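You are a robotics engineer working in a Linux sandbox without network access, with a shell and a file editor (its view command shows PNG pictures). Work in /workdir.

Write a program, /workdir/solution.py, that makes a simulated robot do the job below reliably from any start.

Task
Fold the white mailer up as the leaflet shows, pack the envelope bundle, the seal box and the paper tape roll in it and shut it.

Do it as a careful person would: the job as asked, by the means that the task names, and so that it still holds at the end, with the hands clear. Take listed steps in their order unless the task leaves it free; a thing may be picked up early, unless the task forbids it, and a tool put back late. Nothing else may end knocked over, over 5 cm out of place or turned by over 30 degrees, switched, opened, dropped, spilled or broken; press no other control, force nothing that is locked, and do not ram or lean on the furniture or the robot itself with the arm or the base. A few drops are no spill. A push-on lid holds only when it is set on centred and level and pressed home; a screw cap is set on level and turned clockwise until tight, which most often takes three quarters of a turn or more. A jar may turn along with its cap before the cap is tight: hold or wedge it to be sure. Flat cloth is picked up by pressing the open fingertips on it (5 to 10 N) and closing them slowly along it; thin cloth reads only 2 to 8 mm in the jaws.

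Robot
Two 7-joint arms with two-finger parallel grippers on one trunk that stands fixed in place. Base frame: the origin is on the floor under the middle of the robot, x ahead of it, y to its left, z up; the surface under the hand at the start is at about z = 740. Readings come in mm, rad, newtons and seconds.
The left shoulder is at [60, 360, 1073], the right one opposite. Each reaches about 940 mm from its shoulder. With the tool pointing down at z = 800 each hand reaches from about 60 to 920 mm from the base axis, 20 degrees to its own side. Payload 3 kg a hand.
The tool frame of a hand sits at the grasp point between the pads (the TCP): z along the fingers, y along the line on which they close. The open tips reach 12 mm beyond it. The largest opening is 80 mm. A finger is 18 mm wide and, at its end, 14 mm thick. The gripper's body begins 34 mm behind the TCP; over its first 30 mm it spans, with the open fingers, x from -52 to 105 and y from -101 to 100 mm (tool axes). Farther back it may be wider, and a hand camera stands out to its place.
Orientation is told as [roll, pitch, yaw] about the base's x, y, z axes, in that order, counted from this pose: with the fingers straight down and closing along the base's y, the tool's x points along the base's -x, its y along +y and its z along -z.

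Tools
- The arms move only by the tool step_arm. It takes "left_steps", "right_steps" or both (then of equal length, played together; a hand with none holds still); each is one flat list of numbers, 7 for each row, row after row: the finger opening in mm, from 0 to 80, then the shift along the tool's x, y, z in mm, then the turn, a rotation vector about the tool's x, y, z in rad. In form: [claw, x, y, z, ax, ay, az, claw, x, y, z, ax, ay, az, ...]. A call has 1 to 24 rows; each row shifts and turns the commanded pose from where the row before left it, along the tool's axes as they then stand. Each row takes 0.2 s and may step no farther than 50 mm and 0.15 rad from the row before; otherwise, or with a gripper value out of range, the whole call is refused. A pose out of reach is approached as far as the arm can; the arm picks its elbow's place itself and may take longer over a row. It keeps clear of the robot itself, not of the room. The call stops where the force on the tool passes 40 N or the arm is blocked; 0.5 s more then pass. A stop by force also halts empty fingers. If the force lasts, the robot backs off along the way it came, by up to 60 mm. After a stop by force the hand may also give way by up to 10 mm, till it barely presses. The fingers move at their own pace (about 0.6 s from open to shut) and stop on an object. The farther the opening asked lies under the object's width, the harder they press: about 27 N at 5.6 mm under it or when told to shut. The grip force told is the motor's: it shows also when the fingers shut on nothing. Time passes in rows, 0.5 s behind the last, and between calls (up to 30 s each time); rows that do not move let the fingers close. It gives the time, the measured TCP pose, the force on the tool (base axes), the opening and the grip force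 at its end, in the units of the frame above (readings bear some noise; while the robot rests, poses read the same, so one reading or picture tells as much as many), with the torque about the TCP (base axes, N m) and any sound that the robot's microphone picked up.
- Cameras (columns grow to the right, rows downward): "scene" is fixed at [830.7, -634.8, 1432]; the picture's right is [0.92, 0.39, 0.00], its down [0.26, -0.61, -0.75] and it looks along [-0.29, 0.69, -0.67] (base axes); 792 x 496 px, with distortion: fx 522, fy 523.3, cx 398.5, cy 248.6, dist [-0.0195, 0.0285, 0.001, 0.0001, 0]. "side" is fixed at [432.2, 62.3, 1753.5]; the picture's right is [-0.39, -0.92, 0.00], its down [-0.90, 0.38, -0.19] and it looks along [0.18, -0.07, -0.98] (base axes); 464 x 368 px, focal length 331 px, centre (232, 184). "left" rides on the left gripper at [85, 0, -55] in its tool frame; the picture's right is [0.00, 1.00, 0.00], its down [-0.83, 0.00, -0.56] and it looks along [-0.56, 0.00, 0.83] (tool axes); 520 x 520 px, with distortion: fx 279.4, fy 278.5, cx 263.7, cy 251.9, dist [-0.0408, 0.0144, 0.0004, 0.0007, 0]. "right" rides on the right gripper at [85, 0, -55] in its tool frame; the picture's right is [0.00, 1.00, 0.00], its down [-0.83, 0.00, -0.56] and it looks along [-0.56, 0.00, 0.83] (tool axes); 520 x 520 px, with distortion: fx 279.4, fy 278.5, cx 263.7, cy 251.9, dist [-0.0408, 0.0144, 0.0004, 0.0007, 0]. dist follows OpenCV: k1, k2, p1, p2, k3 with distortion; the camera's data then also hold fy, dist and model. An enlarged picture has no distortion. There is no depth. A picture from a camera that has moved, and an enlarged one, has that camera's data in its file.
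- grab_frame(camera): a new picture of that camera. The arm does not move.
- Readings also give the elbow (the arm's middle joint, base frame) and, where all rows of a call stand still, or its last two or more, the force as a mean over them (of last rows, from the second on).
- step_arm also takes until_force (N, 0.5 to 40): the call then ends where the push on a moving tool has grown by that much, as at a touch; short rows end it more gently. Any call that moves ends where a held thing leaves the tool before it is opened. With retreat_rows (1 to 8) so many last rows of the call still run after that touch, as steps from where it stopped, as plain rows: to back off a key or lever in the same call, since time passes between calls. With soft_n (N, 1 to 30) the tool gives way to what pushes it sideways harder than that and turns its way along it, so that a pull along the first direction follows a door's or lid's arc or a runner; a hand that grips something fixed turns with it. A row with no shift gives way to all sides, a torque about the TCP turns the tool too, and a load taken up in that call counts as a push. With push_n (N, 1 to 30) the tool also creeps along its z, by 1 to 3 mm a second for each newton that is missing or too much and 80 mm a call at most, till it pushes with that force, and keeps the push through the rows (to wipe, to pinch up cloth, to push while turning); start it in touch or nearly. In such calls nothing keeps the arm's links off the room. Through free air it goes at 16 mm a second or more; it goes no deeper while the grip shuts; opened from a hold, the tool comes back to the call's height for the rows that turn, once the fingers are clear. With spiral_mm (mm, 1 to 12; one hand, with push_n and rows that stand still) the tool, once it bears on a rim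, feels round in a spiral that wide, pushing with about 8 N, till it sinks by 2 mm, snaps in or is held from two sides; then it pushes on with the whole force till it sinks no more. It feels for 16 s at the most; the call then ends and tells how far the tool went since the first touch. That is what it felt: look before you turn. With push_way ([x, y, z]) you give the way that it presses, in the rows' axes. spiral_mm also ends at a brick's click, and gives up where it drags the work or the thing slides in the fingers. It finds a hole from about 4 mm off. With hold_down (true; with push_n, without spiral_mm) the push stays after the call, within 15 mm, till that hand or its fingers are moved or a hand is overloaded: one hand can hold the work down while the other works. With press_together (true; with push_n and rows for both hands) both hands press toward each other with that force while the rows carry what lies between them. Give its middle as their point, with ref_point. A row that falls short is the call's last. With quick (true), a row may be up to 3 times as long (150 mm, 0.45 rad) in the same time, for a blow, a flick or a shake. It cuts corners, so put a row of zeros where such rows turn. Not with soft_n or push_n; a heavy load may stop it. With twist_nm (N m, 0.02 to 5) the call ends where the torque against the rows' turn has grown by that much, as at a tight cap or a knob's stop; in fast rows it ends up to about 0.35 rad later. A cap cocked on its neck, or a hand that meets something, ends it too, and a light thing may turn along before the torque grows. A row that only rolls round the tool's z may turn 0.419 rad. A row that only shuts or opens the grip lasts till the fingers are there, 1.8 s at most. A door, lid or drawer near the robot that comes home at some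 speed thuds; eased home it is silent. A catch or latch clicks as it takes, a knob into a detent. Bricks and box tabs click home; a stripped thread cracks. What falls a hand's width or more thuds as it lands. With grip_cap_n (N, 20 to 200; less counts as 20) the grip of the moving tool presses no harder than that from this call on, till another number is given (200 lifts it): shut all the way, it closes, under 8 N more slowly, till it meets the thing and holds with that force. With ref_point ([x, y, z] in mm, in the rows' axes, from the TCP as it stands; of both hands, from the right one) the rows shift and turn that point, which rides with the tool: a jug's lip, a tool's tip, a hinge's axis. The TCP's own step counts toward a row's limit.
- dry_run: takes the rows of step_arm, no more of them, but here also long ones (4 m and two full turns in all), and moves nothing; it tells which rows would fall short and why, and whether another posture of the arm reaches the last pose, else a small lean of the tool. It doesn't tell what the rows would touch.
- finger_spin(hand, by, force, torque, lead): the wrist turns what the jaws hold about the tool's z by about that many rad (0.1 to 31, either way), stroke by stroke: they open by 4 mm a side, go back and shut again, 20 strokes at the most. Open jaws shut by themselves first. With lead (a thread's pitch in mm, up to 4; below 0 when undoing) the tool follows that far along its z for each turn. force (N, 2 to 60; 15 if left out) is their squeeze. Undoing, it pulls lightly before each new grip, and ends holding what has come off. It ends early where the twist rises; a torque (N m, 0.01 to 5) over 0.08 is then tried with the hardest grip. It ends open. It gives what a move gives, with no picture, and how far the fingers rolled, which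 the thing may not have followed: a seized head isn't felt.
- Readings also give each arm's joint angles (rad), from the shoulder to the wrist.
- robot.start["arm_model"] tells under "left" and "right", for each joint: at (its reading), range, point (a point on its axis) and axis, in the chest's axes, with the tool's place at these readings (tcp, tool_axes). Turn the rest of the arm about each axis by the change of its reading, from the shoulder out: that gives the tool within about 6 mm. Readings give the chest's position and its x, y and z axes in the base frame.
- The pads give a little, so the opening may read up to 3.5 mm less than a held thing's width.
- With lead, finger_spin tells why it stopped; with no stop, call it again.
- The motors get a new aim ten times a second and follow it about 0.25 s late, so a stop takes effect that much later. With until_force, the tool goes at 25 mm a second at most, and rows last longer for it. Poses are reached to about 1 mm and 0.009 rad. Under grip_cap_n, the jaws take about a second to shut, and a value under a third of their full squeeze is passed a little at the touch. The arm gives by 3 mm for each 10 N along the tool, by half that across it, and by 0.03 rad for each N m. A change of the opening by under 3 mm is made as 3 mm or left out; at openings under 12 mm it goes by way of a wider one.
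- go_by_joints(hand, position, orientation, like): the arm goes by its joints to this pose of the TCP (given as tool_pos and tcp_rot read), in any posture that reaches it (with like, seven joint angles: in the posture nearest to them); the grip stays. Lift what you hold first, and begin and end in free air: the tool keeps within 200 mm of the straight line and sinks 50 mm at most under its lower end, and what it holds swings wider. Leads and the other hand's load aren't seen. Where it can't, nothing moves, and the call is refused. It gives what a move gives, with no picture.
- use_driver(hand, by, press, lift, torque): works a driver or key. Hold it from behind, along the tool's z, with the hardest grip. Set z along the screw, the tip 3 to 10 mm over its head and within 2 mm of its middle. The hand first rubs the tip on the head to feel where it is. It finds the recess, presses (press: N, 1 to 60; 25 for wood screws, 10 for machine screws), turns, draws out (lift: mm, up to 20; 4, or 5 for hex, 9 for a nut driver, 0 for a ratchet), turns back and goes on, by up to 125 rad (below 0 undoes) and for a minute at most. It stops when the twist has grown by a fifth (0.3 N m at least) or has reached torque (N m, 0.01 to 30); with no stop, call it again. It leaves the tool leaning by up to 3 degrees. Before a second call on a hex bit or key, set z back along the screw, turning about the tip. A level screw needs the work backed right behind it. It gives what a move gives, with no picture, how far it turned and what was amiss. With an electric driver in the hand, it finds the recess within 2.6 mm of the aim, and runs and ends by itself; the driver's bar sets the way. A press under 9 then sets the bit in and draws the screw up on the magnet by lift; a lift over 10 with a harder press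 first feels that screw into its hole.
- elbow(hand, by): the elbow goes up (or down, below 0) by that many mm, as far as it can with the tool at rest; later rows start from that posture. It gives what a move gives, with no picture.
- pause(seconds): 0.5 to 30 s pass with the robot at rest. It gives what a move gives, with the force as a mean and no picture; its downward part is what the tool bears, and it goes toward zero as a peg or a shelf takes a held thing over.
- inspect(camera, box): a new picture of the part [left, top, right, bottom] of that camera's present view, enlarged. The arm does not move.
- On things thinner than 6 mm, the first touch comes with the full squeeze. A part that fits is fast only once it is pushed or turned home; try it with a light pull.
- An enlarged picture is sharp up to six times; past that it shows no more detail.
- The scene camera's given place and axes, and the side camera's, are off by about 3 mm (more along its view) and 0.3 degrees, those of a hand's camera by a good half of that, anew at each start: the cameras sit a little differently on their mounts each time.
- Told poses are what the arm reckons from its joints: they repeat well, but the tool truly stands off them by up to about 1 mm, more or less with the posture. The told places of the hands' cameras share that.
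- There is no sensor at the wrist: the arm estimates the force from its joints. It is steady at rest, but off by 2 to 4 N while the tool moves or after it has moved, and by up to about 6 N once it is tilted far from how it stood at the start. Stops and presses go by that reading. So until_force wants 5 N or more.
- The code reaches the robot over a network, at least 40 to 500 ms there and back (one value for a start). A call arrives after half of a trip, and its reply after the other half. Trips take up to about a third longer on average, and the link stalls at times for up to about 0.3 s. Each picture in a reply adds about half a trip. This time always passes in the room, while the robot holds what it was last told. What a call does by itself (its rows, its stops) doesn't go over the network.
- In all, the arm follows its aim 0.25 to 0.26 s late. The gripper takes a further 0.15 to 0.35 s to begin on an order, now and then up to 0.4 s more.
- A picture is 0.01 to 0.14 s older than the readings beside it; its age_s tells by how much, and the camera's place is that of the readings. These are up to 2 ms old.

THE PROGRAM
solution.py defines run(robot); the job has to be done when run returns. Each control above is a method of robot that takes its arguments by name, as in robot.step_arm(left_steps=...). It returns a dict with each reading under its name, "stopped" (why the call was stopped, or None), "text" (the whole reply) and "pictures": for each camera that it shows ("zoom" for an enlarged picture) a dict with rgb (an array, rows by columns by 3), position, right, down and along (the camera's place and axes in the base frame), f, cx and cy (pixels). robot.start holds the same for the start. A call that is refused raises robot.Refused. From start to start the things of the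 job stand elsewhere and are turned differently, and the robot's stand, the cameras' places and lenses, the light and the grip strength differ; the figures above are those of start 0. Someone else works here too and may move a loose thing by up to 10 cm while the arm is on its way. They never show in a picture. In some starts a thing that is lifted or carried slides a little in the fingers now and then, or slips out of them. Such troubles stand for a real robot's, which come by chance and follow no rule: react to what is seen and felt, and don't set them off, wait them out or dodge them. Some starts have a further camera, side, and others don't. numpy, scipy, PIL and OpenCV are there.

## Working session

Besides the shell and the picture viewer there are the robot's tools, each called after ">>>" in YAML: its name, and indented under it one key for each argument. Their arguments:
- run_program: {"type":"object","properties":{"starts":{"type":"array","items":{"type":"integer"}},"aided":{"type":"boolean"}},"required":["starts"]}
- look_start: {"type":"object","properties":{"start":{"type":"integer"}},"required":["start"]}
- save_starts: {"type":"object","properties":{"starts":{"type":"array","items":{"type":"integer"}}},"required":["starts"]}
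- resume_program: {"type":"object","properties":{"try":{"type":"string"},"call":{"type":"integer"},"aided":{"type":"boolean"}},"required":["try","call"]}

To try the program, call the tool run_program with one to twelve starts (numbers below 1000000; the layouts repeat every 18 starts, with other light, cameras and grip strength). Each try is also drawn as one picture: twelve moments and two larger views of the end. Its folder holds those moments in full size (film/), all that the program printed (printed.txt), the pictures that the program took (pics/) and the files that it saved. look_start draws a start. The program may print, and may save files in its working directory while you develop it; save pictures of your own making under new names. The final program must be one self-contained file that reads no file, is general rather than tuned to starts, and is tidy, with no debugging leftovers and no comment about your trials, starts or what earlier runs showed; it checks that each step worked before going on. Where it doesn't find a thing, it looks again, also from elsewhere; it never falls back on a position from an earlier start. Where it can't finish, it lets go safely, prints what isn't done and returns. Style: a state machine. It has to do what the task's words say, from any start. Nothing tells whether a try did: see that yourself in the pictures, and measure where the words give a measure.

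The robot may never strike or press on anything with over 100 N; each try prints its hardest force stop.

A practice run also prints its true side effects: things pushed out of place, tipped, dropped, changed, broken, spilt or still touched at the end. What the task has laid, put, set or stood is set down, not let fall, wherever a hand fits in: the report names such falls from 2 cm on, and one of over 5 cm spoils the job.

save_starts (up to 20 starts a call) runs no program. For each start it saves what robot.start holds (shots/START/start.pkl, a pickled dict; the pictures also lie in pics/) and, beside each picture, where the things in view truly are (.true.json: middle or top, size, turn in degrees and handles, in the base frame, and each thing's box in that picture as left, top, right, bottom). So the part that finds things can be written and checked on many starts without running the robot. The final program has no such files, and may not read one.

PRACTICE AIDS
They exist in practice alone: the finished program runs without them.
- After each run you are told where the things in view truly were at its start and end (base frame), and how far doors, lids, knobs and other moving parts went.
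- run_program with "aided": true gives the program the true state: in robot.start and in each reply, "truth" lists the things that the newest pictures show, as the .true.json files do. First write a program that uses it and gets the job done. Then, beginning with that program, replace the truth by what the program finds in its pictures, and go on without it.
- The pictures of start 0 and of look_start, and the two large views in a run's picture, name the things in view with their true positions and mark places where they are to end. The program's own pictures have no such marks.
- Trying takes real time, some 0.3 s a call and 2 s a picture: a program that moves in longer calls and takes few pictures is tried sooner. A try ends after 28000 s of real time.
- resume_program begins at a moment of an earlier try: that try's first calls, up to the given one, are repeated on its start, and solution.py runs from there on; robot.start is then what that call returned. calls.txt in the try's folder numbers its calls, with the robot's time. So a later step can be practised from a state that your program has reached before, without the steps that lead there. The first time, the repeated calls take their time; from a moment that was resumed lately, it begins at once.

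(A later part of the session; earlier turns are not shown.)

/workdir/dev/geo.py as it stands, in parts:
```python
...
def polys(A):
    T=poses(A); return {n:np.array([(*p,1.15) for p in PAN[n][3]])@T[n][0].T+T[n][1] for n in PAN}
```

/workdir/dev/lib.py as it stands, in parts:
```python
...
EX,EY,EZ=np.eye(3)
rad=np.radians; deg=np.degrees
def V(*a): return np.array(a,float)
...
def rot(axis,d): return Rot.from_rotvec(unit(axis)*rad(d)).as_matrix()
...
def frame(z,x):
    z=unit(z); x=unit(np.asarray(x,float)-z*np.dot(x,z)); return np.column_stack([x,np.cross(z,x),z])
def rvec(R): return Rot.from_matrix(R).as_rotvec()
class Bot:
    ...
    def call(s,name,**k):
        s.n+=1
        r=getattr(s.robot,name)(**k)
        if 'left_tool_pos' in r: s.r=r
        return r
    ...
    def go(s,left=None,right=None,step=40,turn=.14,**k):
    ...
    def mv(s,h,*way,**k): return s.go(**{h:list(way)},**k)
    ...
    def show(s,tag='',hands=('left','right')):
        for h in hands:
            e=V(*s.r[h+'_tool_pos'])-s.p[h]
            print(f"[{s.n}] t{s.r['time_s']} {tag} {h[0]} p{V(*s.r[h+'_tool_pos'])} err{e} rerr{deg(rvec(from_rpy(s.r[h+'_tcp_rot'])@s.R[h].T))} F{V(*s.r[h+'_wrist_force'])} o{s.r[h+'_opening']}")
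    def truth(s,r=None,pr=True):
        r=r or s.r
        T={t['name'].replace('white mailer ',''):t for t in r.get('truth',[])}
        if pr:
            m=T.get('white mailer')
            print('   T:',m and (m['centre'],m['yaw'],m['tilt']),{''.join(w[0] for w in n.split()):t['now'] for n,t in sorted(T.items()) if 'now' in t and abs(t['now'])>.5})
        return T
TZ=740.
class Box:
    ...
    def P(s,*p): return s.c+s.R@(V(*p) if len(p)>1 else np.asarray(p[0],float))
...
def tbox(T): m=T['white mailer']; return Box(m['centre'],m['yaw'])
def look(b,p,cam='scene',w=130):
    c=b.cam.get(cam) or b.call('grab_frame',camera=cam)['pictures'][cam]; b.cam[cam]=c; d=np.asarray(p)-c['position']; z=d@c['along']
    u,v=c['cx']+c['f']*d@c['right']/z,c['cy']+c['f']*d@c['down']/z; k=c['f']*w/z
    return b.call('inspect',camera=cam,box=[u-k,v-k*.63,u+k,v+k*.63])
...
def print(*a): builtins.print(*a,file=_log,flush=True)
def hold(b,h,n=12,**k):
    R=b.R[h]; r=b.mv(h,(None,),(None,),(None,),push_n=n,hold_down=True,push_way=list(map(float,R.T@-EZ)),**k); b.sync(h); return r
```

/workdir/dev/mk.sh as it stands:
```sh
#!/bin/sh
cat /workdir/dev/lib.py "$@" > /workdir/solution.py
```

```bash
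cd /workdir; dev/L
```

```text
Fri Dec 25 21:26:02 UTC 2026
/workdir/runs/018_start2
   T: ([558.0, -100.0, 741.0], -93.0, 0) {}
   T: ([558.0, -100.0, 741.0], -93.0, 0) {}
[3] t5.6 held l p[ 557.7 -100.1  755.1] err[0. 0. 0.] rerr[0. 0. 0.] F[-1.   2.6  5.1] o80.1
[4] t7.9 drag (578, -100) 3 l p[ 577.9 -100.6  755.1] err[-0.1 -0.6  0. ] rerr[ 0.  -0.  -0.2] F[-2.4  0.5  5.5] o80.1
   T: ([570.0, -101.0, 741.0], -93.0, 0) {}
[5] t9.4 held l p[ 577.9 -100.6  755. ] err[0. 0. 0.] rerr[0. 0. 0.] F[-2.6 -0.5  6.7] o80.1
[6] t11.1 drag (558, -100) 6 l p[560.2 -98.7 755. ] err[2.2 1.3 0. ] rerr[-0.  -0.1  0.4] F[4.5 0.6 5.9] o80.1
   T: ([562.0, -101.0, 741.0], -93.0, 0) {}
[7] t12.6 held l p[559.7 -98.5 755.1] err[0. 0. 0.] rerr[0. 0. 0.] F[ 3.9 -0.8  4.8] o80.1
[8] t14.4 drag (588, -100) 10 l p[ 585.7 -100.8  755.1] err[-2.3 -0.8  0. ] rerr[-0.   0.2 -0.3] F[-4.1  1.5  7.4] o80.1
   T: ([575.0, -103.0, 741.0], -91.0, 0) {}
[9] t15.9 held l p[ 586.4 -101.3  755. ] err[0. 0. 0.] rerr[0. 0. 0.] F[-4.8  2.7 10.7] o79.8
[10] t18.2 drag (568, -100) 5 l p[570.9 -99.  754.8] err[ 2.9  1.  -0.2] rerr[-0.   0.   0.5] F[ 5.8  0.3 10.9] o79.8
   T: ([567.0, -102.0, 741.0], -94.0, 0) {}
   T: ([567.0, -102.0, 741.0], -94.0, 0) {}
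  STOP stopped in row 1 (right hand): the force on the tool changed by as much as was asked; the commanded pose now l
[15] t26.1 touch l p[528.1 -29.8 754.9] err[ 0.1 -0.1  0. ] rerr[0. 0. 0.] F[-3.5  3.9 16. ] o79.8
[15] t26.1 touch r p[ 525.3 -335.6  751.9] err[0. 0. 0.] rerr[0. 0. 0.] F[-1.2  1.1  1. ] o0.0
[16] t27.9 in r p[ 526.5 -327.6  752.2] err[-0.  -4.9 -0.2] rerr[-0.3  0.1 -0.3] F[-0.4 -7.9  0.6] o0.0
   T: ([564.0, -103.0, 741.0], -93.0, 0) {}
[17] t31.4 a30 r p[ 528.2 -304.2  814. ] err[ 0.3 -0.9  0. ] rerr[-0.4 -0.1 -0.3] F[ 0.4 -3.2  1.7] o0.0
   T: ([564.0, -103.0, 741.0], -93.0, 0) {'riw': 16.3, 'row': 9.7, 'rwt': 24.7}
[18] t33.7 a45 r p[ 529.8 -282.2  838.5] err[0.5 0.5 0. ] rerr[-0.3 -0.1 -0.2] F[0.3 0.2 0.7] o0.0
   T: ([564.0, -103.0, 741.0], -93.0, 0) {'riw': 1.4, 'rwt': 6.4}
[19] t35.6 a55 r p[ 531.2 -265.2  851.1] err[ 0.7  0.7 -0.2] rerr[-0.3 -0.1 -0.2] F[0.3 0.1 0. ] o0.0
   T: ([564.0, -103.0, 741.0], -93.0, 0) {'riw': 1.4, 'rwt': 6.4}
   T: ([564.0, -103.0, 741.0], -93.0, 0) {'riw': 1.4, 'rwt': 6.4}
   T: ([564.0, -103.0, 741.0], -93.0, 0) {'riw': 1.4, 'rwt': 6.4}
   T: ([564.0, -103.0, 741.0], -93.0, 0) {'riw': 1.4, 'rwt': 6.4}
```

```bash
cd /workdir; tail -5 runs/018_start2/calls.txt | cut -c1-150; cat > dev/e10.py <<'E'
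def run(robot):
    b=Bot(robot); B=tbox(b.truth()); R=B.R@frame(-EZ,-EY)
    o=50; v=-5
    def at(u,z,t=0,o=o,side=-1,out=13.5):
        Rt=B.R@rot(EY,t)@B.R.T@R
        off=B.R@rot(EY,t)@V(side*(o/2+out),0,-11.5)
        return (B.P(u,v,z)-off,Rt,o)
    b.mv('right',at(240,60),at(228,1)); b.show('down',['right'])
    b.mv('right',at(215,1),step=3); b.show('in',['right']); b.truth()
    def ch(a,r): return at(83.3+r*np.cos(rad(a)),r*np.sin(rad(a))-9)
    for a0,a1,r0,r1 in ((5,25,131,129),(25,45,129,127),(45,60,127,124),(60,72,124,121)):
        b.mv('right',*[ch(a,r) for a,r in zip(np.linspace(a0,a1,6),np.linspace(r0,r1,6))]); b.show(f'a{a1}',['right']); b.truth()
    look(b,B.P(120,0,60),w=150)
    for u,z,t in ((112,90,8),(100,78,15),(80,74,18),(60,72,18),(35,72,18),(24,72,18)):
        b.mv('right',at(u,z,t),step=5,turn=.04); b.show(f'u{u}',['right']); b.truth()
    look(b,B.P(80,0,50),w=100)
    for z,t,oo in ((50,8,44),(45,0,36),(38,0,24),(32,0,14),(30,0,8)):
        b.mv('right',at(84.5,z,t,oo,1,0),step=4,turn=.04); b.show(f'z{z}',['right']); b.truth(); print(b.r['text'][-200:] if 'click' in b.r['text'] else '')
    look(b,B.P(80,0,50),w=100)
    b.mv('right',at(84.5,25,0,8,1,0),step=2); b.show(f'z',['right']); b.truth(); print(b.r['text'])
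    b.mv('right',at(84.5,25,0,30,1,0),(None,),(None,),at(84.5,90,0,30,1,0)); b.truth()
    look(b,B.P(80,0,50),w=100)
E
dev/mk.sh dev/e10.py
```

```text
19 35.6 s step_arm
20 40.5 s pause
21 40.9 s inspect
22 42.4 s step_arm
23 45.2 s pause
```

>>> resume_program:
  try: "018_start2"
  call: 23
  aided: true

```text
start 2: the program ran to its end; ended at 84 s after 24 calls; force stops 3, the hardest at 43 N; side effects: post box right inner is still touched; picture: runs/019_start2/film.png
truly, at the start (base frame, mm): white mailer middle [558.0, -100.0, 741.0], turned -93.0 degrees; envelope bundle middle [657.0, 190.0, 748.0], turned -80.0 degrees; white mailer inside top [562.0, -101.0, 743.0], turned -93.0 degrees; seal box middle [758.0, 138.0, 748.0], turned 129.0 degrees; paper tape roll middle [695.0, -286.0, 748.0], turned 103.0 degrees; white mailer right wall top middle [549.0, -250.0, 741.0], turned to -0.0 degrees (shut 90.0, open 0.0); white mailer right outer wall middle [551.0, -215.0, 741.0], turned to -0.0 degrees (shut 90.0, open 0.0); white mailer right inner wall middle [547.0, -284.0, 741.0], turned to -0.0 degrees (shut 90.0, open 0.0); white mailer right front ear middle [471.0, -198.0, 741.0], turned to -0.0 degrees (shut 90.0, open 0.0); white mailer right back ear middle [634.0, -208.0, 741.0], turned to 0.0 degrees (shut 90.0, open 0.0); white mailer front wall middle [476.0, -96.0, 741.0], turned to 0.0 degrees (shut 90.0, open 0.0); white mailer left inner wall middle [569.0, 83.0, 741.0], turned to -0.0 degrees (shut 90.0, open 0.0); white mailer back wall middle [641.0, -105.0, 741.0], turned to -0.0 degrees (shut 90.0, open 0.0); white mailer right lid wing middle [717.0, -205.0, 741.0], turned to 0.0 degrees (shut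 90.0, open 0.0); white mailer left wall top middle [567.0, 49.0, 741.0], turned to -0.0 degrees (shut 90.0, open 0.0); white mailer left back ear middle [646.0, -3.0, 741.0], turned to 0.0 degrees (shut 90.0, open 0.0)
truly, at the end (base frame, mm): white mailer middle [566.0, -103.0, 742.0], turned -93.0 degrees; envelope bundle middle [657.0, 190.0, 748.0], turned -80.0 degrees; white mailer inside top [570.0, -103.0, 743.0], turned -93.0 degrees; seal box middle [758.0, 138.0, 748.0], turned 129.0 degrees; paper tape roll middle [695.0, -286.0, 748.0], turned 103.0 degrees; white mailer right inner wall middle [561.0, -205.0, 771.0], turned to 9.6 degrees (shut 90.0, open 0.0); white mailer right outer wall middle [561.0, -214.0, 756.0], turned to 26.5 degrees (shut 90.0, open 0.0); white mailer left front ear middle [489.0, 4.0, 742.0], turned to 0.0 degrees (shut 90.0, open 0.0); white mailer left outer wall middle [571.0, 12.0, 742.0], turned to -0.0 degrees (shut 90.0, open 0.0); white mailer right wall top middle [560.0, -239.0, 770.0], turned to 143.9 degrees (shut 90.0, open 0.0); white mailer front wall middle [483.0, -99.0, 742.0], turned to 0.2 degrees (shut 90.0, open 0.0); white mailer left wall top middle [573.0, 47.0, 742.0], turned to 0.4 degrees (shut 90.0, open 0.0); white mailer right front ear middle [480.0, -201.0, 742.0], turned to 0.1 degrees (shut 90.0, open 0.0); white mailer right back ear middle [643.0, -209.0, 742.0], turned to 0.2 degrees (shut 90.0, open 0.0); white mailer left inner wall middle [574.0, 81.0, 742.0], turned to -0.0 degrees (shut 90.0, open 0.0); white mailer back wall middle [649.0, -106.0, 742.0], turned to -0.0 degrees (shut 90.0, open 0.0)
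truly, parts that move: white mailer right wall top turns from 90 (shut) to 0 (open) degrees: -0 at the start, -0 to 154.4 on the way, 143.9 at the end; white mailer right outer wall turns from 90 (shut) to 0 (open) degrees: -0 at the start, -0 to 79.7 on the way, 26.5 at the end; white mailer right inner wall turns from 90 (shut) to 0 (open) degrees: -0 at the start, -0 to 16.7 on the way, 9.6 at the end; white mailer right front ear turns from 90 (shut) to 0 (open) degrees: -0 at the start, -0 to 0.1 on the way, 0.1 at the end; white mailer right back ear turns from 90 (shut) to 0 (open) degrees: 0 at the start, 0 to 0.2 on the way, 0.2 at the end; white mailer front wall turns from 90 (shut) to 0 (open) degrees: 0 at the start, 0 to 0.2 on the way, 0.2 at the end; white mailer left inner wall turns from 90 (shut) to 0 (open) degrees: -0 at the start, -0 to -0 on the way, -0 at the end; white mailer back wall turns from 90 (shut) to 0 (open) degrees: -0 at the start, -0 to -0 on the way, -0 at the end
```

```bash
cd /workdir; dev/L; ls runs/019*/pics
```

```text
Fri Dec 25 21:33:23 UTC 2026
/workdir/runs/019_start2
   T: ([564.0, -103.0, 741.0], -93.0, 0) {'riw': 1.4, 'rwt': 6.4}
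[1] t46.9 down r p[ 546.3 -369.1  752.9] err[ 1.2 -0.2  0.4] rerr[-0.1 -0.3 -0.1] F[ 0.6 -0.1  1.7] o49.6
[2] t48.8 in r p[ 546.3 -357.6  753. ] err[ 0.6 -1.7  0.5] rerr[-0.1 -0.3 -0.3] F[ 1.4 -5.5 -0.1] o48.7
   T: ([564.0, -104.0, 741.0], -93.0, 0) {'riw': 1.8, 'rwt': 6.6}
[3] t50.9 a25 r p[ 547.  -341.5  797.8] err[ 0.5 -0.4  0.8] rerr[-0.1 -0.3 -0.1] F[ 1.5 -2.3  0.5] o49.3
   T: ([564.0, -104.0, 741.0], -93.0, 0) {'riw': 12.7, 'row': 7.3, 'rwt': 22.6}
[4] t53.0 a45 r p[ 548.6 -314.   832.4] err[0.7 0.1 0.1] rerr[-0.2 -0.3  0. ] F[-1.  -1.7  0.2] o49.3
   T: ([564.0, -104.0, 741.0], -93.0, 0) {'riw': 16.1, 'row': 22.9, 'rwt': 28.1}
[5] t55.1 a60 r p[ 549.7 -286.3  850.5] err[ 0.3 -0.   0.6] rerr[-0.1 -0.3 -0.1] F[-0.1 -0.6  0.6] o49.3
   T: ([564.0, -104.0, 741.0], -93.0, 0) {'riw': 16.7, 'row': 35.3, 'rwt': 33.2}
[6] t57.2 a72 r p[ 551.2 -262.   858.2] err[ 0.5 -0.3  0.6] rerr[-0.1 -0.3  0. ] F[-0.5 -1.2  1.5] o49.3
   T: ([564.0, -104.0, 741.0], -93.0, 0) {'riw': 16.6, 'row': 45.4, 'rwt': 38.8}
[9] t60.3 u112 r p[ 551.  -254.7  836.8] err[-0.1 -0.4  0.8] rerr[ 0.3 -0.1 -0.1] F[0.1 1.  2.1] o49.3
   T: ([564.0, -104.0, 741.0], -93.0, 0) {'riw': 15.9, 'row': 33.6, 'rwt': 68.2}
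[10] t62.1 u100 r p[ 552.2 -243.   820.1] err[ 0.5 -0.3  1. ] rerr[ 0.1 -0.2  0.1] F[-1.   0.3  1.6] o49.6
   T: ([564.0, -104.0, 741.0], -93.0, 0) {'riw': 15.3, 'row': 30.8, 'rwt': 87.4}
[11] t64.0 u80 r p[ 552.9 -223.1  813.4] err[ 0.2 -0.4  0.4] rerr[ 0.2 -0.1 -0.1] F[-0.8 -1.   2.1] o49.3
   T: ([564.0, -104.0, 741.0], -93.0, 0) {'riw': 13.8, 'row': 41.4, 'rwt': 96.4}
[12] t65.9 u60 r p[ 554.2 -203.5  812.3] err[ 0.4 -0.7  1.3] rerr[-0.  -0.1 -0.1] F[-2.  -2.7  4.7] o49.8
   T: ([564.0, -104.0, 741.0], -93.0, 0) {'riw': 11.1, 'row': 52.0, 'rwt': 100.0}
[13] t67.8 u35 r p[ 555.7 -180.8  821.7] err[ 0.6 -3.  10.7] rerr[-1.1  0.1 -0.3] F[-6.7 -6.2 24. ] o49.6
   T: ([564.0, -104.0, 741.0], -93.0, 0) {'riw': 6.0, 'row': 74.4, 'rwt': 97.4}
[14] t69.3 u24 r p[ 556.2 -174.2  822.9] err[ 0.6 -7.4 11.9] rerr[-1.4  0.2 -0.5] F[ -8.5 -15.4  26.3] o51.0
   T: ([564.0, -104.0, 741.0], -93.0, 0) {'riw': 5.0, 'row': 79.7, 'rwt': 97.4}
[16] t71.8 z50 r p[ 556.7 -172.9  818.5] err[ 1.1 -5.9 14.1] rerr[-1.4 -0.  -0.3] F[ -9.3 -14.3  33.9] o45.6
   T: ([565.0, -104.0, 741.0], -92.0, 0) {'riw': 3.6, 'row': 79.7, 'rwt': 98.7}

  STOP stopped in row 3 (right hand): the force on the tool passed its limit at 43 N (the readings are from after the
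[17] t73.2 z45 r p[ 558.5 -174.6  818. ] err[0. 0. 0.] rerr[0. 0. 0.] F[1.6 0.1 5.4] o36.1
   T: ([566.0, -101.0, 741.0], -92.0, 0) {'riw': 5.9, 'row': 78.0, 'rwt': 92.9}

  STOP stopped in row 6 (right hand): the force on the tool passed its limit at 43 N (the readings are from after the
[18] t75.2 z38 r p[ 558.9 -176.8  813.7] err[0. 0. 0.] rerr[0. 0. 0.] F[2.3 0.2 1.7] o23.8
   T: ([567.0, -101.0, 741.0], -92.0, 0) {'riw': 9.0, 'row': 62.7, 'rwt': 106.1}

[19] t77.7 z32 r p[ 555.6 -180.9  785.2] err[ 0.6 -0.8  1.7] rerr[ 0.5  0.1 -0.6] F[ 2.9 -1.   4.2] o14.0
   T: ([567.0, -101.0, 741.0], -92.0, 0) {'riw': 10.8, 'row': 36.7, 'rwt': 147.3}

[20] t79.3 z30 r p[ 555.4 -183.4  783. ] err[ 0.6 -0.3  1.5] rerr[ 0.5  0.3 -0.4] F[2.1 0.3 3.4] o8.1
   T: ([567.0, -101.0, 741.0], -92.0, 0) {'riw': 10.5, 'row': 32.5, 'rwt': 148.0}

[22] t81.4 z r p[ 555.8 -183.4  778.6] err[ 1.  -0.3  2.1] rerr[ 0.6  0.2 -0.4] F[ 3.4 -0.8  3.4] o8.1
   T: ([567.0, -101.0, 741.0], -92.0, 0) {'riw': 10.3, 'row': 31.5, 'rwt': 154.4}
time_s: 81.4
left_tool_pos: [530.7, -27.0, 755.1]
left_tcp_rot: [0.0, -0.005, -0.073]
left_wrist_force: [-2.7, 1.3, 3.6]
left_wrist_torque: [-0.07, -0.07, -0.14]
left_opening: 80.1
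left_finger_force: 0.1
left_joint angles: [0.525, 0.71, 0.154, 1.946, -0.216, 0.497, 0.761]
left_elbow: [284.9, 214.9, 1259.9]
right_tool_pos: [555.8, -183.4, 778.6]
right_tcp_rot: [0.01, 0.004, -0.059]
right_wrist_force: [3.4, -0.8, 3.4]
right_wrist_torque: [-0.01, 0.29, 0.08]
right_opening: 8.1
right_finger_force: 0.3
right_joint angles: [0.398, 0.49, -0.049, 2.278, 0.094, 0.375, 0.328]
right_elbow: [266.0, -278.0, 1313.0]
right joints allow a turn about the tool's z of: [1.047, -4.712]
chest position: [-0.0, 0.0, 1073.1]
chest axes: [[1.0, 0.0, 0.0001], [0.0, 1.0, 0.0], [-0.0001, 0.0, 1.0]]
stops so far: 2, the hardest at 43 N
  STOP stopped in row 5 (right hand): the force on the tool passed its limit at 40 N (the readings are from after the
   T: ([566.0, -102.0, 742.0], -93.0, 0) {'riw': 9.6, 'row': 26.5, 'rwt': 144.0}
039_scene.json
039_scene.png
040_zoom.json
040_zoom.png
049_zoom.json
049_zoom.png
056_zoom.json
056_zoom.png
060_zoom.json
060_zoom.png
```

```bash
cd /workdir; cat > dev/mont.py <<'E'
import sys,glob
from PIL import Image,ImageDraw
d=sorted(glob.glob('/workdir/runs/*'))[-1]
pat=sys.argv[1] if len(sys.argv)>1 else '*zoom'
if len(sys.argv)>2: d=glob.glob('/workdir/runs/'+sys.argv[2]+'*')[0]
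fs=sorted(glob.glob(f'{d}/pics/{pat}.png')); 
if len(sys.argv)>3: fs=fs[int(sys.argv[3]):]
ims=[Image.open(f).convert('RGB') for f in fs]
n=len(ims); c=1 if n==1 else 2 if n<=4 else 3 if n<=12 else 4; w=min(792,1500//c); H=max(int(w*i.height/i.width) for i in ims)
M=Image.new('RGB',(c*w,-(-n//c)*H))
for i,(im,f) in enumerate(zip(ims,fs)):
    im=im.resize((w,int(w*im.height/im.width)),Image.LANCZOS); ImageDraw.Draw(im).text((4,4),f.split('/')[-1],fill='yellow'); M.paste(im,(i%c*w,i//c*H))
M.save('/workdir/pics/m.png')
E
python3 dev/mont.py '*zoom' 019 1
```

```text
(no output)
```

View /workdir/pics/m.png

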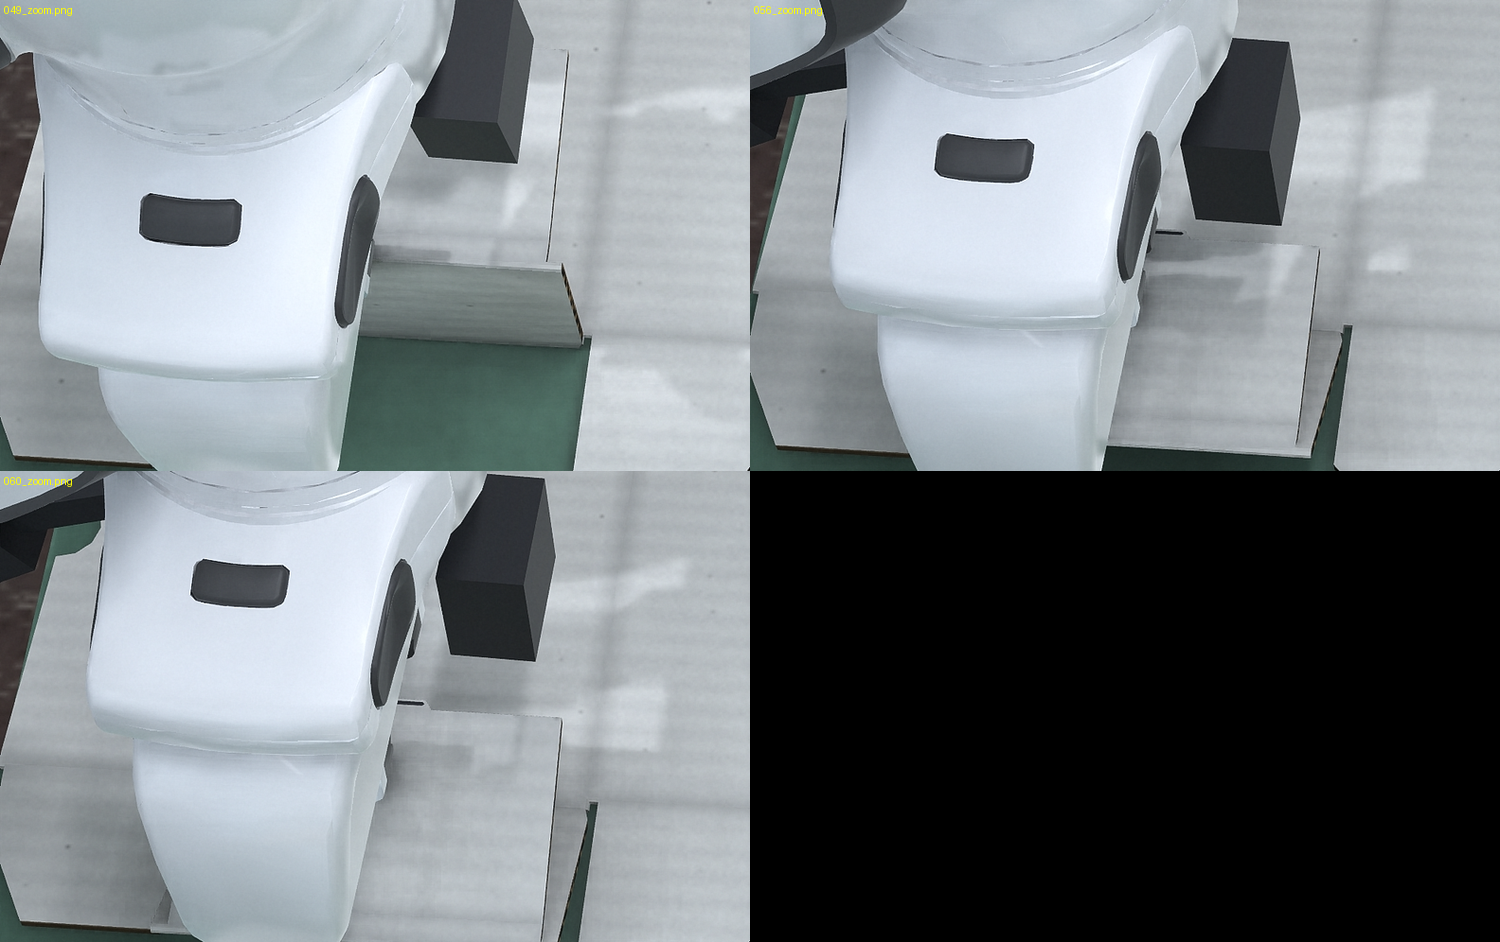

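```bash
cd /workdir
cat > dev/chk.py <<'E'
import sys; sys.path.insert(0,'/workdir/dev')
from geo import *
from PIL import Image,ImageDraw
from scipy.spatial import ConvexHull,cKDTree
EX,EY,EZ=np.eye(3)
def V(*a): return np.array(a,float)
def unit(v): return np.asarray(v,float)/np.linalg.norm(v)
def frame(z,x):
    z=unit(z); x=unit(np.asarray(x,float)-z*np.dot(x,z)); return np.column_stack([x,np.cross(z,x),z])
def loft(*secs):
    return np.array([(x,y,z) for z,x0,x1,y0,y1 in secs for x in (x0,x1) for y in (y0,y1)],float)
def parts(o):
    P={}
    for n,s in (('+',1),('-',-1)):
        P['tip'+n]=loft((11.5,-9,9,s*o/2,s*(o/2+13.5)),(-7.5,-9,9,s*o/2,s*(o/2+13.5)))
        P['fin'+n]=loft((-7.5,-9,9,s*o/2,s*(o/2+13.5)),(-24,-10.5,10.5,s*o/2,s*(o/2+24.5)),(-36,-10.5,10.5,s*o/2,s*(o/2+24.5)))
    P['body']=loft((-35,-20,20,-101,101),(-95,-32,32,-101,101),(-112,-32,32,-90,90))
    P['box']=loft((-47,-52,-20,-16.5,16.5),(-85,-52,-20,-16.5,16.5))
    P['cam']=loft((-50,75,108,-22,22),(-85,75,108,-22,22))
    P['brk']=loft((-55,20,80,-12,12),(-80,20,80,-12,12))
    P['wrist']=np.array([(45*np.cos(t),45*np.sin(t),z) for t in np.arange(12)*np.pi/6 for z in (-112,-260)])
    return P
def hand(p,R,o): return {n:v@R.T+p for n,v in parts(o).items()}
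def slab(poly):
    n=unit(np.cross(poly[1]-poly[0],poly[2]-poly[1])); return np.vstack([poly+1.15*n,poly-1.15*n])
def dist(A,B):
    # Gilbert's algorithm on convex point sets; 0 when they overlap
    w=A[0]-B[0]
    W=[w]
    from scipy.optimize import nnls
    for i in range(60):
        s=A[np.argmin(A@w)]-B[np.argmax(B@w)]
        if w@w-w@s<1e-2*np.sqrt(w@w)+1e-9: break
        W.append(s); M=np.array(W).T
        x,_=nnls(np.vstack([M,1e4*np.ones(len(W))]),V(0,0,0,1e4)); w=M@x/x.sum(); W=[q for q,k in zip(W,x) if k>1e-9]
        if w@w<1e-4: return 0.
    return float(np.sqrt(w@w))
def pairs(H,G,lim):
    out=[]
    for a,A in H.items():
        for b,B in G.items():
            if np.linalg.norm(np.maximum(0,np.maximum(A.min(0)-B.max(0),B.min(0)-A.max(0))))>lim: continue
            d=dist(A,B)
            if d<lim: out.append((round(d,1),a,b))
    return sorted(out)
def report(tag,A,hs,lim=8):
    G={n:slab(p) for n,p in polys(A).items()}; Hs=[hand(*h) for h in hs]; s=tag+':'
    for i,H in enumerate(Hs):
        s+=f' | h{i} '+' '.join(f'{a}/{b}={d}' for d,a,b in pairs(H,G,lim)[:6])
        s+=''.join(f' {a}/table={v[:,2].min():.0f}' for a,v in H.items() if v[:,2].min()<22 and a[:3] not in('tip','fin'))
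    if len(Hs)>1: s+=' | hh '+' '.join(f'{a}/{b}={d}' for d,a,b in pairs(*Hs,25)[:3])
    print(s)
def draw(A,hs,views=((EX,EY),(EX,EZ),(EY,EZ)),S=.9,W=440,H=380):
    im=Image.new('RGB',(W*len(views),H),'white'); D=ImageDraw.Draw(im)
    for k,(a,b) in enumerate(views):
        px=lambda p:(k*W+W/2+S*(p@a),(H*.6 if b[2]<.5 else H-20)-S*(p@b))
        for p in polys(A).values(): D.polygon([px(q) for q in p],outline='black')
        for h,c in zip(hs,('red','blue')):
            for v in hand(*h).values():
                q=np.array([px(t) for t in v]); D.polygon([tuple(t) for t in q[ConvexHull(q).vertices]],outline=c)
    return im
def sheet(ims,f='/workdir/pics/m.png'): Image.fromarray(np.vstack([np.array(i) for i in ims])).save(f)
E
cat > dev/c1.py <<'E'
from chk import *
def xface(c,out,lean,o):
    # leading bottom corner at c, hand leaning toward `out`, camera outward
    z=-np.cos(np.radians(lean))*EZ-np.sin(np.radians(lean))*out; R=frame(z,out)
    return (c-R@V(-9,0,11.5),R,o)
ims=[]
for kl in (0,12):
  K=xface(V(0,13,2.3),EY,kl,80)
  for th,lean in ((60,10),(90,20),(115,30),(138,35),(138,25)):
    t=np.radians(th); c=V(0,-51.5-52*np.cos(t)-1.15*np.sin(t),1.15+52*np.sin(t)-1.15*np.cos(t))
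    F=xface(c,-EY,lean,60); report(f'front k{kl} {th} {lean}',{'fw':th,'bw':6},[F,K])
ims.append(draw({'fw':138},[F,K]))
for ul,hl in ((165,20),(150,25)):
  Hh=xface(V(ul-9,0,2.3),EX,hl,80)
  for th,lean in ((90,40),(115,35),(138,25)):
    t=np.radians(th); c=V(25,51.5+52*np.cos(t)+1.15*np.sin(t),1.15+52*np.sin(t)-1.15*np.cos(t))
    K=xface(c,EY,lean,50); report(f'back {ul} {th} {lean}',{'fw':82,'bw':th},[K,Hh])
ims.append(draw({'fw':82,'bw':138},[K,Hh]))
sheet(ims)
E
cd dev; python3 c1.py
```

```text
front k0 60 10: | h0 tip+/fw=0.0 tip-/fw=0.0 fin+/fw=7.4 fin-/fw=7.4 | h1 tip+/floor=0.0 tip-/floor=0.0 | hh box/box=20.2
front k0 90 20: | h0 tip+/fw=0.0 tip-/fw=0.0 | h1 tip+/floor=0.0 tip-/floor=0.0 | hh box/wrist=9.7 box/body=22.3 box/box=23.3
front k0 115 30: | h0 tip+/fw=0.0 tip-/fw=0.0 | h1 tip+/floor=0.0 tip-/floor=0.0 box/fw=1.6 | hh box/wrist=2.1 box/body=12.6 body/box=14.3
front k0 138 35: | h0 tip+/fw=0.0 tip-/fw=0.0 cam/table=20 | h1 tip+/floor=0.0 tip-/floor=0.0 | hh box/box=0.0 box/wrist=0.4 body/box=1.3
front k0 138 25: | h0 tip+/fw=0.0 tip-/fw=0.0 | h1 tip+/floor=0.0 tip-/floor=0.0 | hh body/box=0.0 box/body=0.0 box/box=0.0
front k12 60 10: | h0 tip+/fw=0.0 tip-/fw=0.0 fin+/fw=7.4 fin-/fw=7.4 | h1 tip+/floor=0.0 tip-/floor=0.0 | hh 
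front k12 90 20: | h0 tip+/fw=0.0 tip-/fw=0.0 | h1 tip+/floor=0.0 tip-/floor=0.0 | hh 
front k12 115 30: | h0 tip+/fw=0.0 tip-/fw=0.0 | h1 tip+/floor=0.0 tip-/floor=0.0 | hh box/box=20.5
front k12 138 35: | h0 tip+/fw=0.0 tip-/fw=0.0 cam/table=20 | h1 tip+/floor=0.0 tip-/floor=0.0 | hh box/box=4.8 body/box=16.7 fin+/box=19.9
front k12 138 25: | h0 tip+/fw=0.0 tip-/fw=0.0 | h1 tip+/floor=0.0 tip-/floor=0.0 | hh box/box=0.0 body/box=9.4 box/body=12.0
back 165 90 40: | h0 tip+/bw=0.0 tip-/bw=0.0 box/l=4.7 tip+/l=7.1 tip-/l=7.1 | h1 tip+/riw=0.0 tip-/riw=0.0 tip+/rwt=2.9 tip-/rwt=2.9 cam/table=20 | hh 
back 165 115 35: | h0 tip+/bw=0.0 tip-/bw=0.0 | h1 tip+/riw=0.0 tip-/riw=0.0 tip+/rwt=2.9 tip-/rwt=2.9 cam/table=20 | hh 
back 165 138 25: | h0 tip+/bw=0.0 tip-/bw=0.0 | h1 tip+/riw=0.0 tip-/riw=0.0 tip+/rwt=2.9 tip-/rwt=2.9 cam/table=20 | hh body/box=14.7
back 150 90 40: | h0 tip+/bw=0.0 tip-/bw=0.0 box/l=4.7 tip+/l=7.1 tip-/l=7.1 | h1 tip+/riw=0.0 tip+/row=0.0 tip+/rwt=0.0 tip-/riw=0.0 tip-/row=0.0 tip-/rwt=0.0 cam/table=9 | hh 
back 150 115 35: | h0 tip+/bw=0.0 tip-/bw=0.0 | h1 tip+/riw=0.0 tip+/row=0.0 tip+/rwt=0.0 tip-/riw=0.0 tip-/row=0.0 tip-/rwt=0.0 cam/table=9 | hh 
back 150 138 25: | h0 tip+/bw=0.0 tip-/bw=0.0 | h1 tip+/riw=0.0 tip+/row=0.0 tip+/rwt=0.0 tip-/riw=0.0 tip-/row=0.0 tip-/rwt=0.0 cam/table=9 | hh body/box=8.4
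```

View /workdir/pics/m.png

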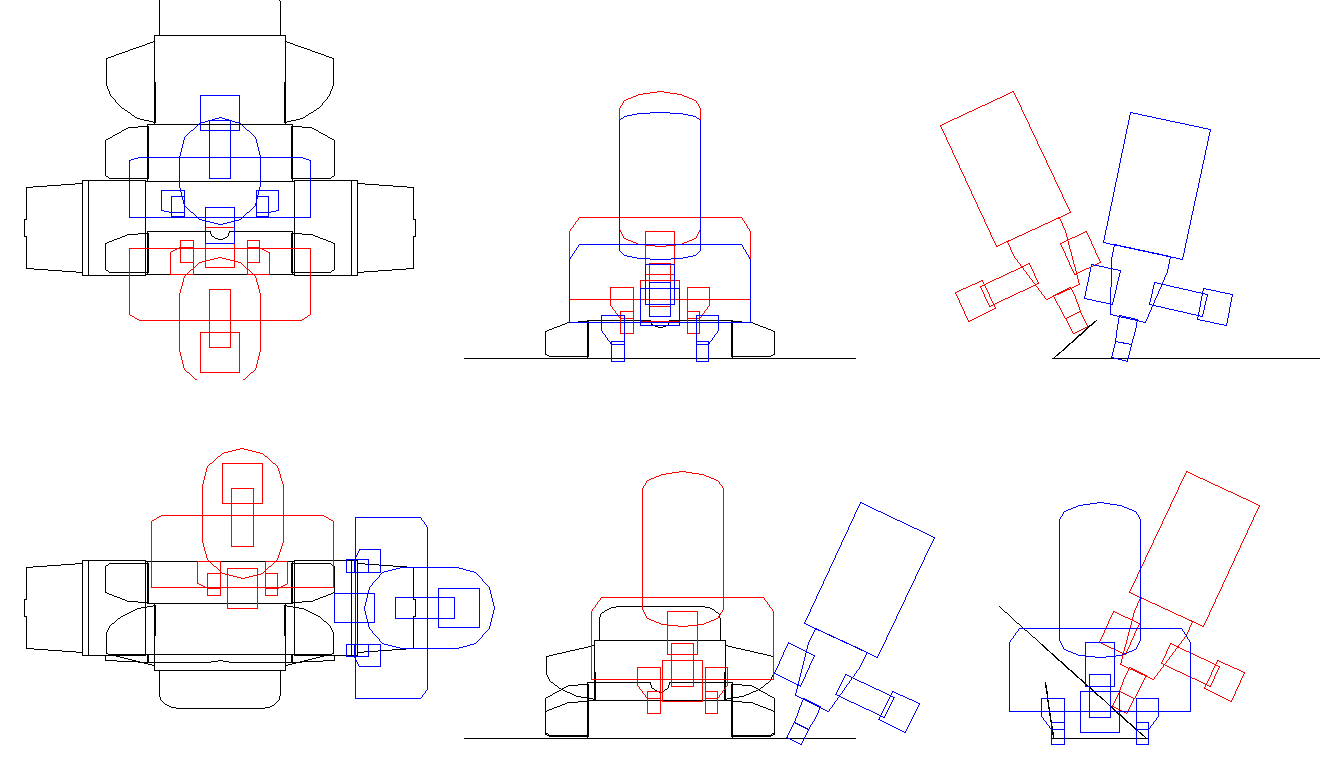

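```bash
cd /workdir; cat > dev/ops.py <<'E'
def cs(d): return np.cos(rad(d)),np.sin(rad(d))
def leaning(out,lean):
    c,s=cs(lean); return frame(-c*EZ-s*out,out)
def W(B,c,R,o,at=(0,0,0)):
    return (B.P(c-R@V(*at)),B.R@R,o)
LEAD=(-9,0,11.5)
def heading(h,R):
    a=deg(np.arctan2(R[1,0],R[0,0])); lo=95 if h=='right' else -95
    return (a-lo)%360+lo
def travel(b,goals,z=150,**k):
    # up, across (turning the way the wrist allows), down
    ways={}
    for h,(p,R,o) in goals.items():
        p0,R0=b.p[h],b.R[h]; a0,a1=heading(h,R0),heading(h,R); top=TZ+z
        q0,q1=V(*p0[:2],max(p0[2],top)),V(*p[:2],max(p[2],top)); w=[(q0,R0)] if q0[2]>p0[2]+1 else []
        L0,L1=rot(EZ,-a0)@R0,rot(EZ,-a1)@R
        for t in (.34,.67,1): w.append((q0+(q1-q0)*t,rot(EZ,a0+(a1-a0)*t)@L0@Rot.from_rotvec(rvec(L0.T@L1)*t).as_matrix(),o))
        if q1[2]>p[2]+1: w.append((p,R,o))
        ways[h]=w
    return b.go(**ways,step=45,**k)
def press_pose(B,c,out,lean,o=80,up=4): return W(B,V(c[0],c[1],2.3+up),leaning(out,lean),o,(9,0,11.5))
def nick(b,h,B,side,out,hinge,edge,lap,top,o):
    R=leaning(out,0); L=edge-hinge
    b.mv(h,W(B,side+out*(edge+9)+5*EZ,R,o,LEAD))
    b.mv(h,W(B,side+out*(edge+9)-5*EZ,R,o,LEAD),until_force=6); z0=b.p[h][2]-TZ-11.5+.2
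    at=lambda a,d:W(B,side+out*(hinge+(L-d)*cs(a)[0])+EZ*(z0+(L-d)*cs(a)[1]),R,o,LEAD)
    b.mv(h,at(0,-9),at(0,lap),step=4); b.show('in',[h])
    b.mv(h,*[at(a,lap) for a in np.linspace(0,top,13)[1:]]); b.show('up',[h]); b.truth()
    b.mv(h,at(top,-12),at(top/2,-14),at(0,-12),step=15); b.truth()
    return z0
def swing(B,side,out,hinge,L,a,lean,o,deep=11,lap=0):
    c,s=cs(a); R=leaning(out,lean); d=c*out+s*EZ; n=s*out-c*EZ; H=side+out*hinge+1.15*(EZ+n)
    return W(B,H+(L-lap)*d+deep*(R[:,2] if a+lean<90 else -d),R,o,LEAD)
E
cat > dev/e11.py <<'E'
def run(robot):
    b=Bot(robot); B=tbox(b.truth())
    F,K=('left','right') if B.R[1,1]<0 else ('right','left'); near=EX*np.sign(-B.R[0,0])
    travel(b,{F:press_pose(B,(0,-10),-EY,0),K:W(B,V(0,280,20),leaning(EY,0),30,LEAD)})
    hold(b,F,16); b.truth(look(b,B.P(0,100,30),w=220))
    nick(b,K,B,V(0,0,0),EY,51.5,271,6,32,30)
    travel(b,{F:W(B,V(25,-124,20),leaning(-EY,0),20,LEAD)},z=40); B=tbox(b.truth())
    travel(b,{K:press_pose(B,(0,32),EY,12)},z=70); hold(b,K,17); b.show('held')
    side=near*36
    nick(b,F,B,side,-EY,51.5,115,9,32,6)
    B=tbox(b.truth())
    b.mv(F,swing(B,side,-EY,51.5,63.5,10,0,6,10,5),step=4); b.show('in',[F])
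    for a0,a1 in ((10,50),(50,95),(95,135),(135,146)):
        b.mv(F,*[swing(B,side,-EY,51.5,63.5,a,np.interp(a,(40,90,130),(0,22,33)),6,11,np.interp(a,(10,55),(5,0))) for a in np.linspace(a0,a1,10)]); b.show(f'a{a1}'); b.truth()
    look(b,B.P(0,0,50),w=150); b.call('pause',seconds=12)
    b.mv(F,*[swing(B,side,-EY,51.5,63.5,a,np.interp(a,(40,90,130),(0,22,33)),6) for a in np.linspace(140,65,8)]); b.truth()
    travel(b,{K:W(B,near*30+V(0,285,20),leaning(EY,0),6,LEAD)},z=100); B=tbox(b.truth())
    travel(b,{F:press_pose(B,near*180,near,18,70)},z=100); hold(b,F,18); b.show('held'); b.truth()
E
dev/mk.sh dev/ops.py dev/e11.py
```

```text
(no output)
```

>>> run_program:
  starts: [5]
  aided: true

```text
start 5: the program ran to its end; ended at 64 s after 27 calls; force stops 3, the hardest at 40 N; side effects: post box right inner is still touched; picture: runs/020_start5/film.png
truly, at the start (base frame, mm): white mailer middle [645.0, -19.0, 741.0], turned -175.0 degrees; envelope bundle middle [509.0, 253.0, 748.0], turned 90.0 degrees; white mailer inside top [645.0, -23.0, 743.0], turned -175.0 degrees; seal box middle [735.0, 184.0, 748.0], turned -41.0 degrees; paper tape roll middle [490.0, -314.0, 748.0], turned -21.0 degrees; white mailer right lid wing middle [566.0, -192.0, 741.0], turned to 0.0 degrees (shut 90.0, open 0.0); white mailer front wall middle [637.0, 63.0, 741.0], turned to 0.0 degrees (shut 90.0, open 0.0); white mailer right back ear middle [551.0, -110.0, 741.0], turned to 0.0 degrees (shut 90.0, open 0.0); white mailer left front ear middle [739.0, 72.0, 741.0], turned to -0.0 degrees (shut 90.0, open 0.0); white mailer right front ear middle [535.0, 52.0, 741.0], turned to -0.0 degrees (shut 90.0, open 0.0); white mailer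 right inner wall middle [462.0, -37.0, 741.0], turned to -0.0 degrees (shut 90.0, open 0.0); white mailer right wall top middle [496.0, -33.0, 741.0], turned to -0.0 degrees (shut 90.0, open 0.0); white mailer lid middle [661.0, -183.0, 741.0], turned to -0.0 degrees (shut 90.0, open 0.0); white mailer tuck flap middle [668.0, -260.0, 741.0], turned to -0.0 degrees (shut 90.0, open 0.0); gusset envelope left flap middle [600.0, -380.0, 741.0], turned to -0.0 degrees (shut 90.0, open 0.0); white mailer right outer wall middle [531.0, -30.0, 741.0], turned to -0.0 degrees (shut 90.0, open 0.0)
truly, at the end (base frame, mm): white mailer middle [649.0, -32.0, 742.0], turned -174.0 degrees; envelope bundle middle [509.0, 253.0, 748.0], turned 90.0 degrees; white mailer inside top [649.0, -36.0, 743.0], turned -174.0 degrees; seal box middle [735.0, 184.0, 748.0], turned -41.0 degrees; paper tape roll middle [490.0, -314.0, 748.0], turned -21.0 degrees; white mailer right inner wall middle [466.0, -53.0, 741.0], turned to 0.3 degrees (shut 90.0, open 0.0); white mailer right wall top middle [500.0, -49.0, 741.0], turned to -0.3 degrees (shut 90.0, open 0.0); white mailer tuck flap middle [675.0, -272.0, 753.0], turned to 0.0 degrees (shut 90.0, open 0.0); white mailer right outer wall middle [534.0, -45.0, 741.0], turned to -0.0 degrees (shut 90.0, open 0.0); gusset envelope left flap middle [600.0, -380.0, 741.0], turned to -0.0 degrees (shut 90.0, open 0.0); gusset envelope left gusset middle [600.0, -410.0, 741.0], turned to -0.0 degrees (shut 90.0, open 0.0); white mailer right front ear middle [538.0, 37.0, 742.0], turned to 0.0 degrees (shut 90.0, open 0.0); white mailer right back ear middle [556.0, -125.0, 742.0], turned to 0.1 degrees (shut 90.0, open 0.0); white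 mailer lid middle [667.0, -196.0, 746.0], turned to 5.4 degrees (shut 90.0, open 0.0); white mailer right lid wing middle [572.0, -206.0, 746.0], turned to -0.0 degrees (shut 90.0, open 0.0); gusset envelope top gusset middle [669.0, -500.0, 741.0], turned to 0.0 degrees (shut 90.0, open 0.0)
truly, parts that move: white mailer right lid wing turns from 90 (shut) to 0 (open) degrees: 0 at the start, 0 to 0 on the way, -0 at the end; white mailer front wall turns from 90 (shut) to 0 (open) degrees: 0 at the start, 0 to 1.3 on the way, 1.3 at the end; white mailer right back ear turns from 90 (shut) to 0 (open) degrees: 0 at the start, 0 to 0.1 on the way, 0.1 at the end; white mailer left front ear turns from 90 (shut) to 0 (open) degrees: -0 at the start, -0 to -0 on the way, 0 at the end; white mailer right front ear turns from 90 (shut) to 0 (open) degrees: -0 at the start, -0 to -0 on the way, 0 at the end; white mailer right inner wall turns from 90 (shut) to 0 (open) degrees: -0 at the start, -0 to 0.3 on the way, 0.3 at the end; white mailer right wall top turns from 90 (shut) to 0 (open) degrees: -0 at the start, -0.3 to -0 on the way, -0.3 at the end; white mailer lid turns from 90 (shut) to 0 (open) degrees: -0 at the start, -0 to 24.3 on the way, 5.4 at the end
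```

```bash
cd /workdir; dev/L
```

```text
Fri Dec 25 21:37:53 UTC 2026
/workdir/runs/020_start5
   T: ([645.0, -19.0, 741.0], -175.0, 0) {}
   T: ([646.0, -20.0, 741.0], -175.0, 0) {}
  STOP stopped in row 1 (right hand): the force on the tool changed by as much as was asked; the commanded pose now l
[6] t9.1 in r p[ 669.8 -297.5  752.8] err[ 0.9 -5.5 -0. ] rerr[-0.2  0.1 -0. ] F[-0.2 -9.7  2. ] o30.1
[7] t12.1 up r p[ 666.2 -260.8  865.6] err[ 0.1 -1.2 -0.3] rerr[ 0.  0. -0.] F[ 0.8 -3.3 -0.1] o30.0
   T: ([646.0, -20.0, 741.0], -175.0, 0) {'bw': 12.0, 'l': 24.3, 'tf': 7.7}
   T: ([646.0, -20.0, 741.0], -175.0, 0) {'l': 4.7}
   T: ([646.0, -20.0, 742.0], -175.0, 0) {'l': 4.7}
[11] t21.0 held l p[606.9 111.6 762.2] err[-1.6  0.3 -9.3] rerr[ 0.1  0.1 -0. ] F[-2.8 -1.   0.8] o20.2
[11] t21.0 held r p[648.9 -45.1 756.6] err[0. 0. 0.] rerr[0. 0. 0.] F[-6.5 -3.5 17.7] o80.0
  STOP stopped in row 1 (left hand): the force on the tool passed its limit at 40 N (the readings are from after the 
  STOP stopped in row 1 (left hand): the force on the tool changed by as much as was asked; the commanded pose now li
[14] t24.9 in l p[600.2  91.2 752.6] err[ 0.1 -0.2 -0.2] rerr[0.1 0.  0.1] F[-0.7 -0.4 -0.7] o6.6
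[15] t27.9 up l p[600.9  82.8 781.5] err[ 0.1 -0.4 -0.2] rerr[ 0.1  0.  -0. ] F[-0.9 -1.9 -1.4] o6.6
   T: ([648.0, -28.0, 741.0], -174.0, 0) {'fw': 1.3, 'l': 5.3}
   T: ([648.0, -28.0, 741.0], -174.0, 0) {'fw': 1.3, 'l': 5.3}
   T: ([648.0, -28.0, 741.0], -174.0, 0) {'fw': 1.3, 'l': 5.3}
  STOP stopped in row 4 (left hand): the force on the tool passed its limit at 40 N (the readings are from after the 
[17] t31.1 in l p[599.2 101.6 752.6] err[0. 0. 0.] rerr[0. 0. 0.] F[-0.4  0.  -0.7] o6.6
  STOP stopped in row 3 (left hand): the force on the tool passed its limit at 40 N (the readings are from after the 
[18] t32.2 a50 l p[600.6  88.4 752.5] err[0. 0. 0.] rerr[0. 0. 0.] F[-2.8 -3.1  0.9] o6.5
[18] t32.2 a50 r p[649.3 -45.1 757. ] err[0.4 0.  0.4] rerr[-0.1 -0.   0. ] F[ 0.  -0.8  0. ] o80.0
   T: ([648.0, -31.0, 741.0], -174.0, 0) {'fw': 0.9, 'l': 5.4}
[19] t35.1 a95 l p[606.6  29.4 800.7] err[0.8 0.6 0.2] rerr[ 0.1  0.2 -0.1] F[-3.1  0.2 -2.3] o6.6
[19] t35.1 a95 r p[649.3 -45.3 757.1] err[ 0.4 -0.2  0.5] rerr[-0.1 -0.   0. ] F[ 0.2 -0.7 -0.3] o80.0
   T: ([648.0, -32.0, 741.0], -174.0, 0) {'fw': 1.3, 'l': 5.4}
[20] t37.7 a135 l p[609.5  -2.3 783.6] err[ 0.3  0.6 -0.2] rerr[0.2 0.2 0.2] F[-1.6 -3.1  0.1] o6.6
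[20] t37.7 a135 r p[649.2 -45.3 757.1] err[ 0.3 -0.2  0.5] rerr[-0.1 -0.   0. ] F[ 0.3 -0.4 -0.5] o80.0
   T: ([648.0, -32.0, 742.0], -174.0, 0) {'fw': 1.3, 'l': 5.4}
[21] t40.3 a146 l p[610.1  -9.  776.3] err[0.2 0.5 0.1] rerr[0.1 0.2 0.2] F[-1.2 -0.7 -0.4] o6.6
[21] t40.3 a146 r p[649.3 -45.3 757.1] err[ 0.4 -0.2  0.5] rerr[-0.1 -0.   0. ] F[ 0.4 -0.4 -0.6] o80.0
   T: ([648.0, -32.0, 741.0], -174.0, 0) {'fw': 1.3, 'l': 5.4}
   T: ([649.0, -32.0, 742.0], -174.0, 0) {'fw': 1.3, 'l': 5.4}
   T: ([649.0, -32.0, 741.0], -174.0, 0) {'fw': 1.3, 'l': 5.4}
[27] t63.5 held l p[475.3 -49.5 757.2] err[0. 0. 0.] rerr[0. 0. 0.] F[-5.7  4.5 19.8] o70.2
[27] t63.5 held r p[ 649.4 -323.4  772.7] err[0.5 0.1 1.2] rerr[-0.1  0.2  0.1] F[-1.  -0.4  0.4] o6.1
   T: ([649.0, -32.0, 742.0], -174.0, 0) {'l': 5.4}
```

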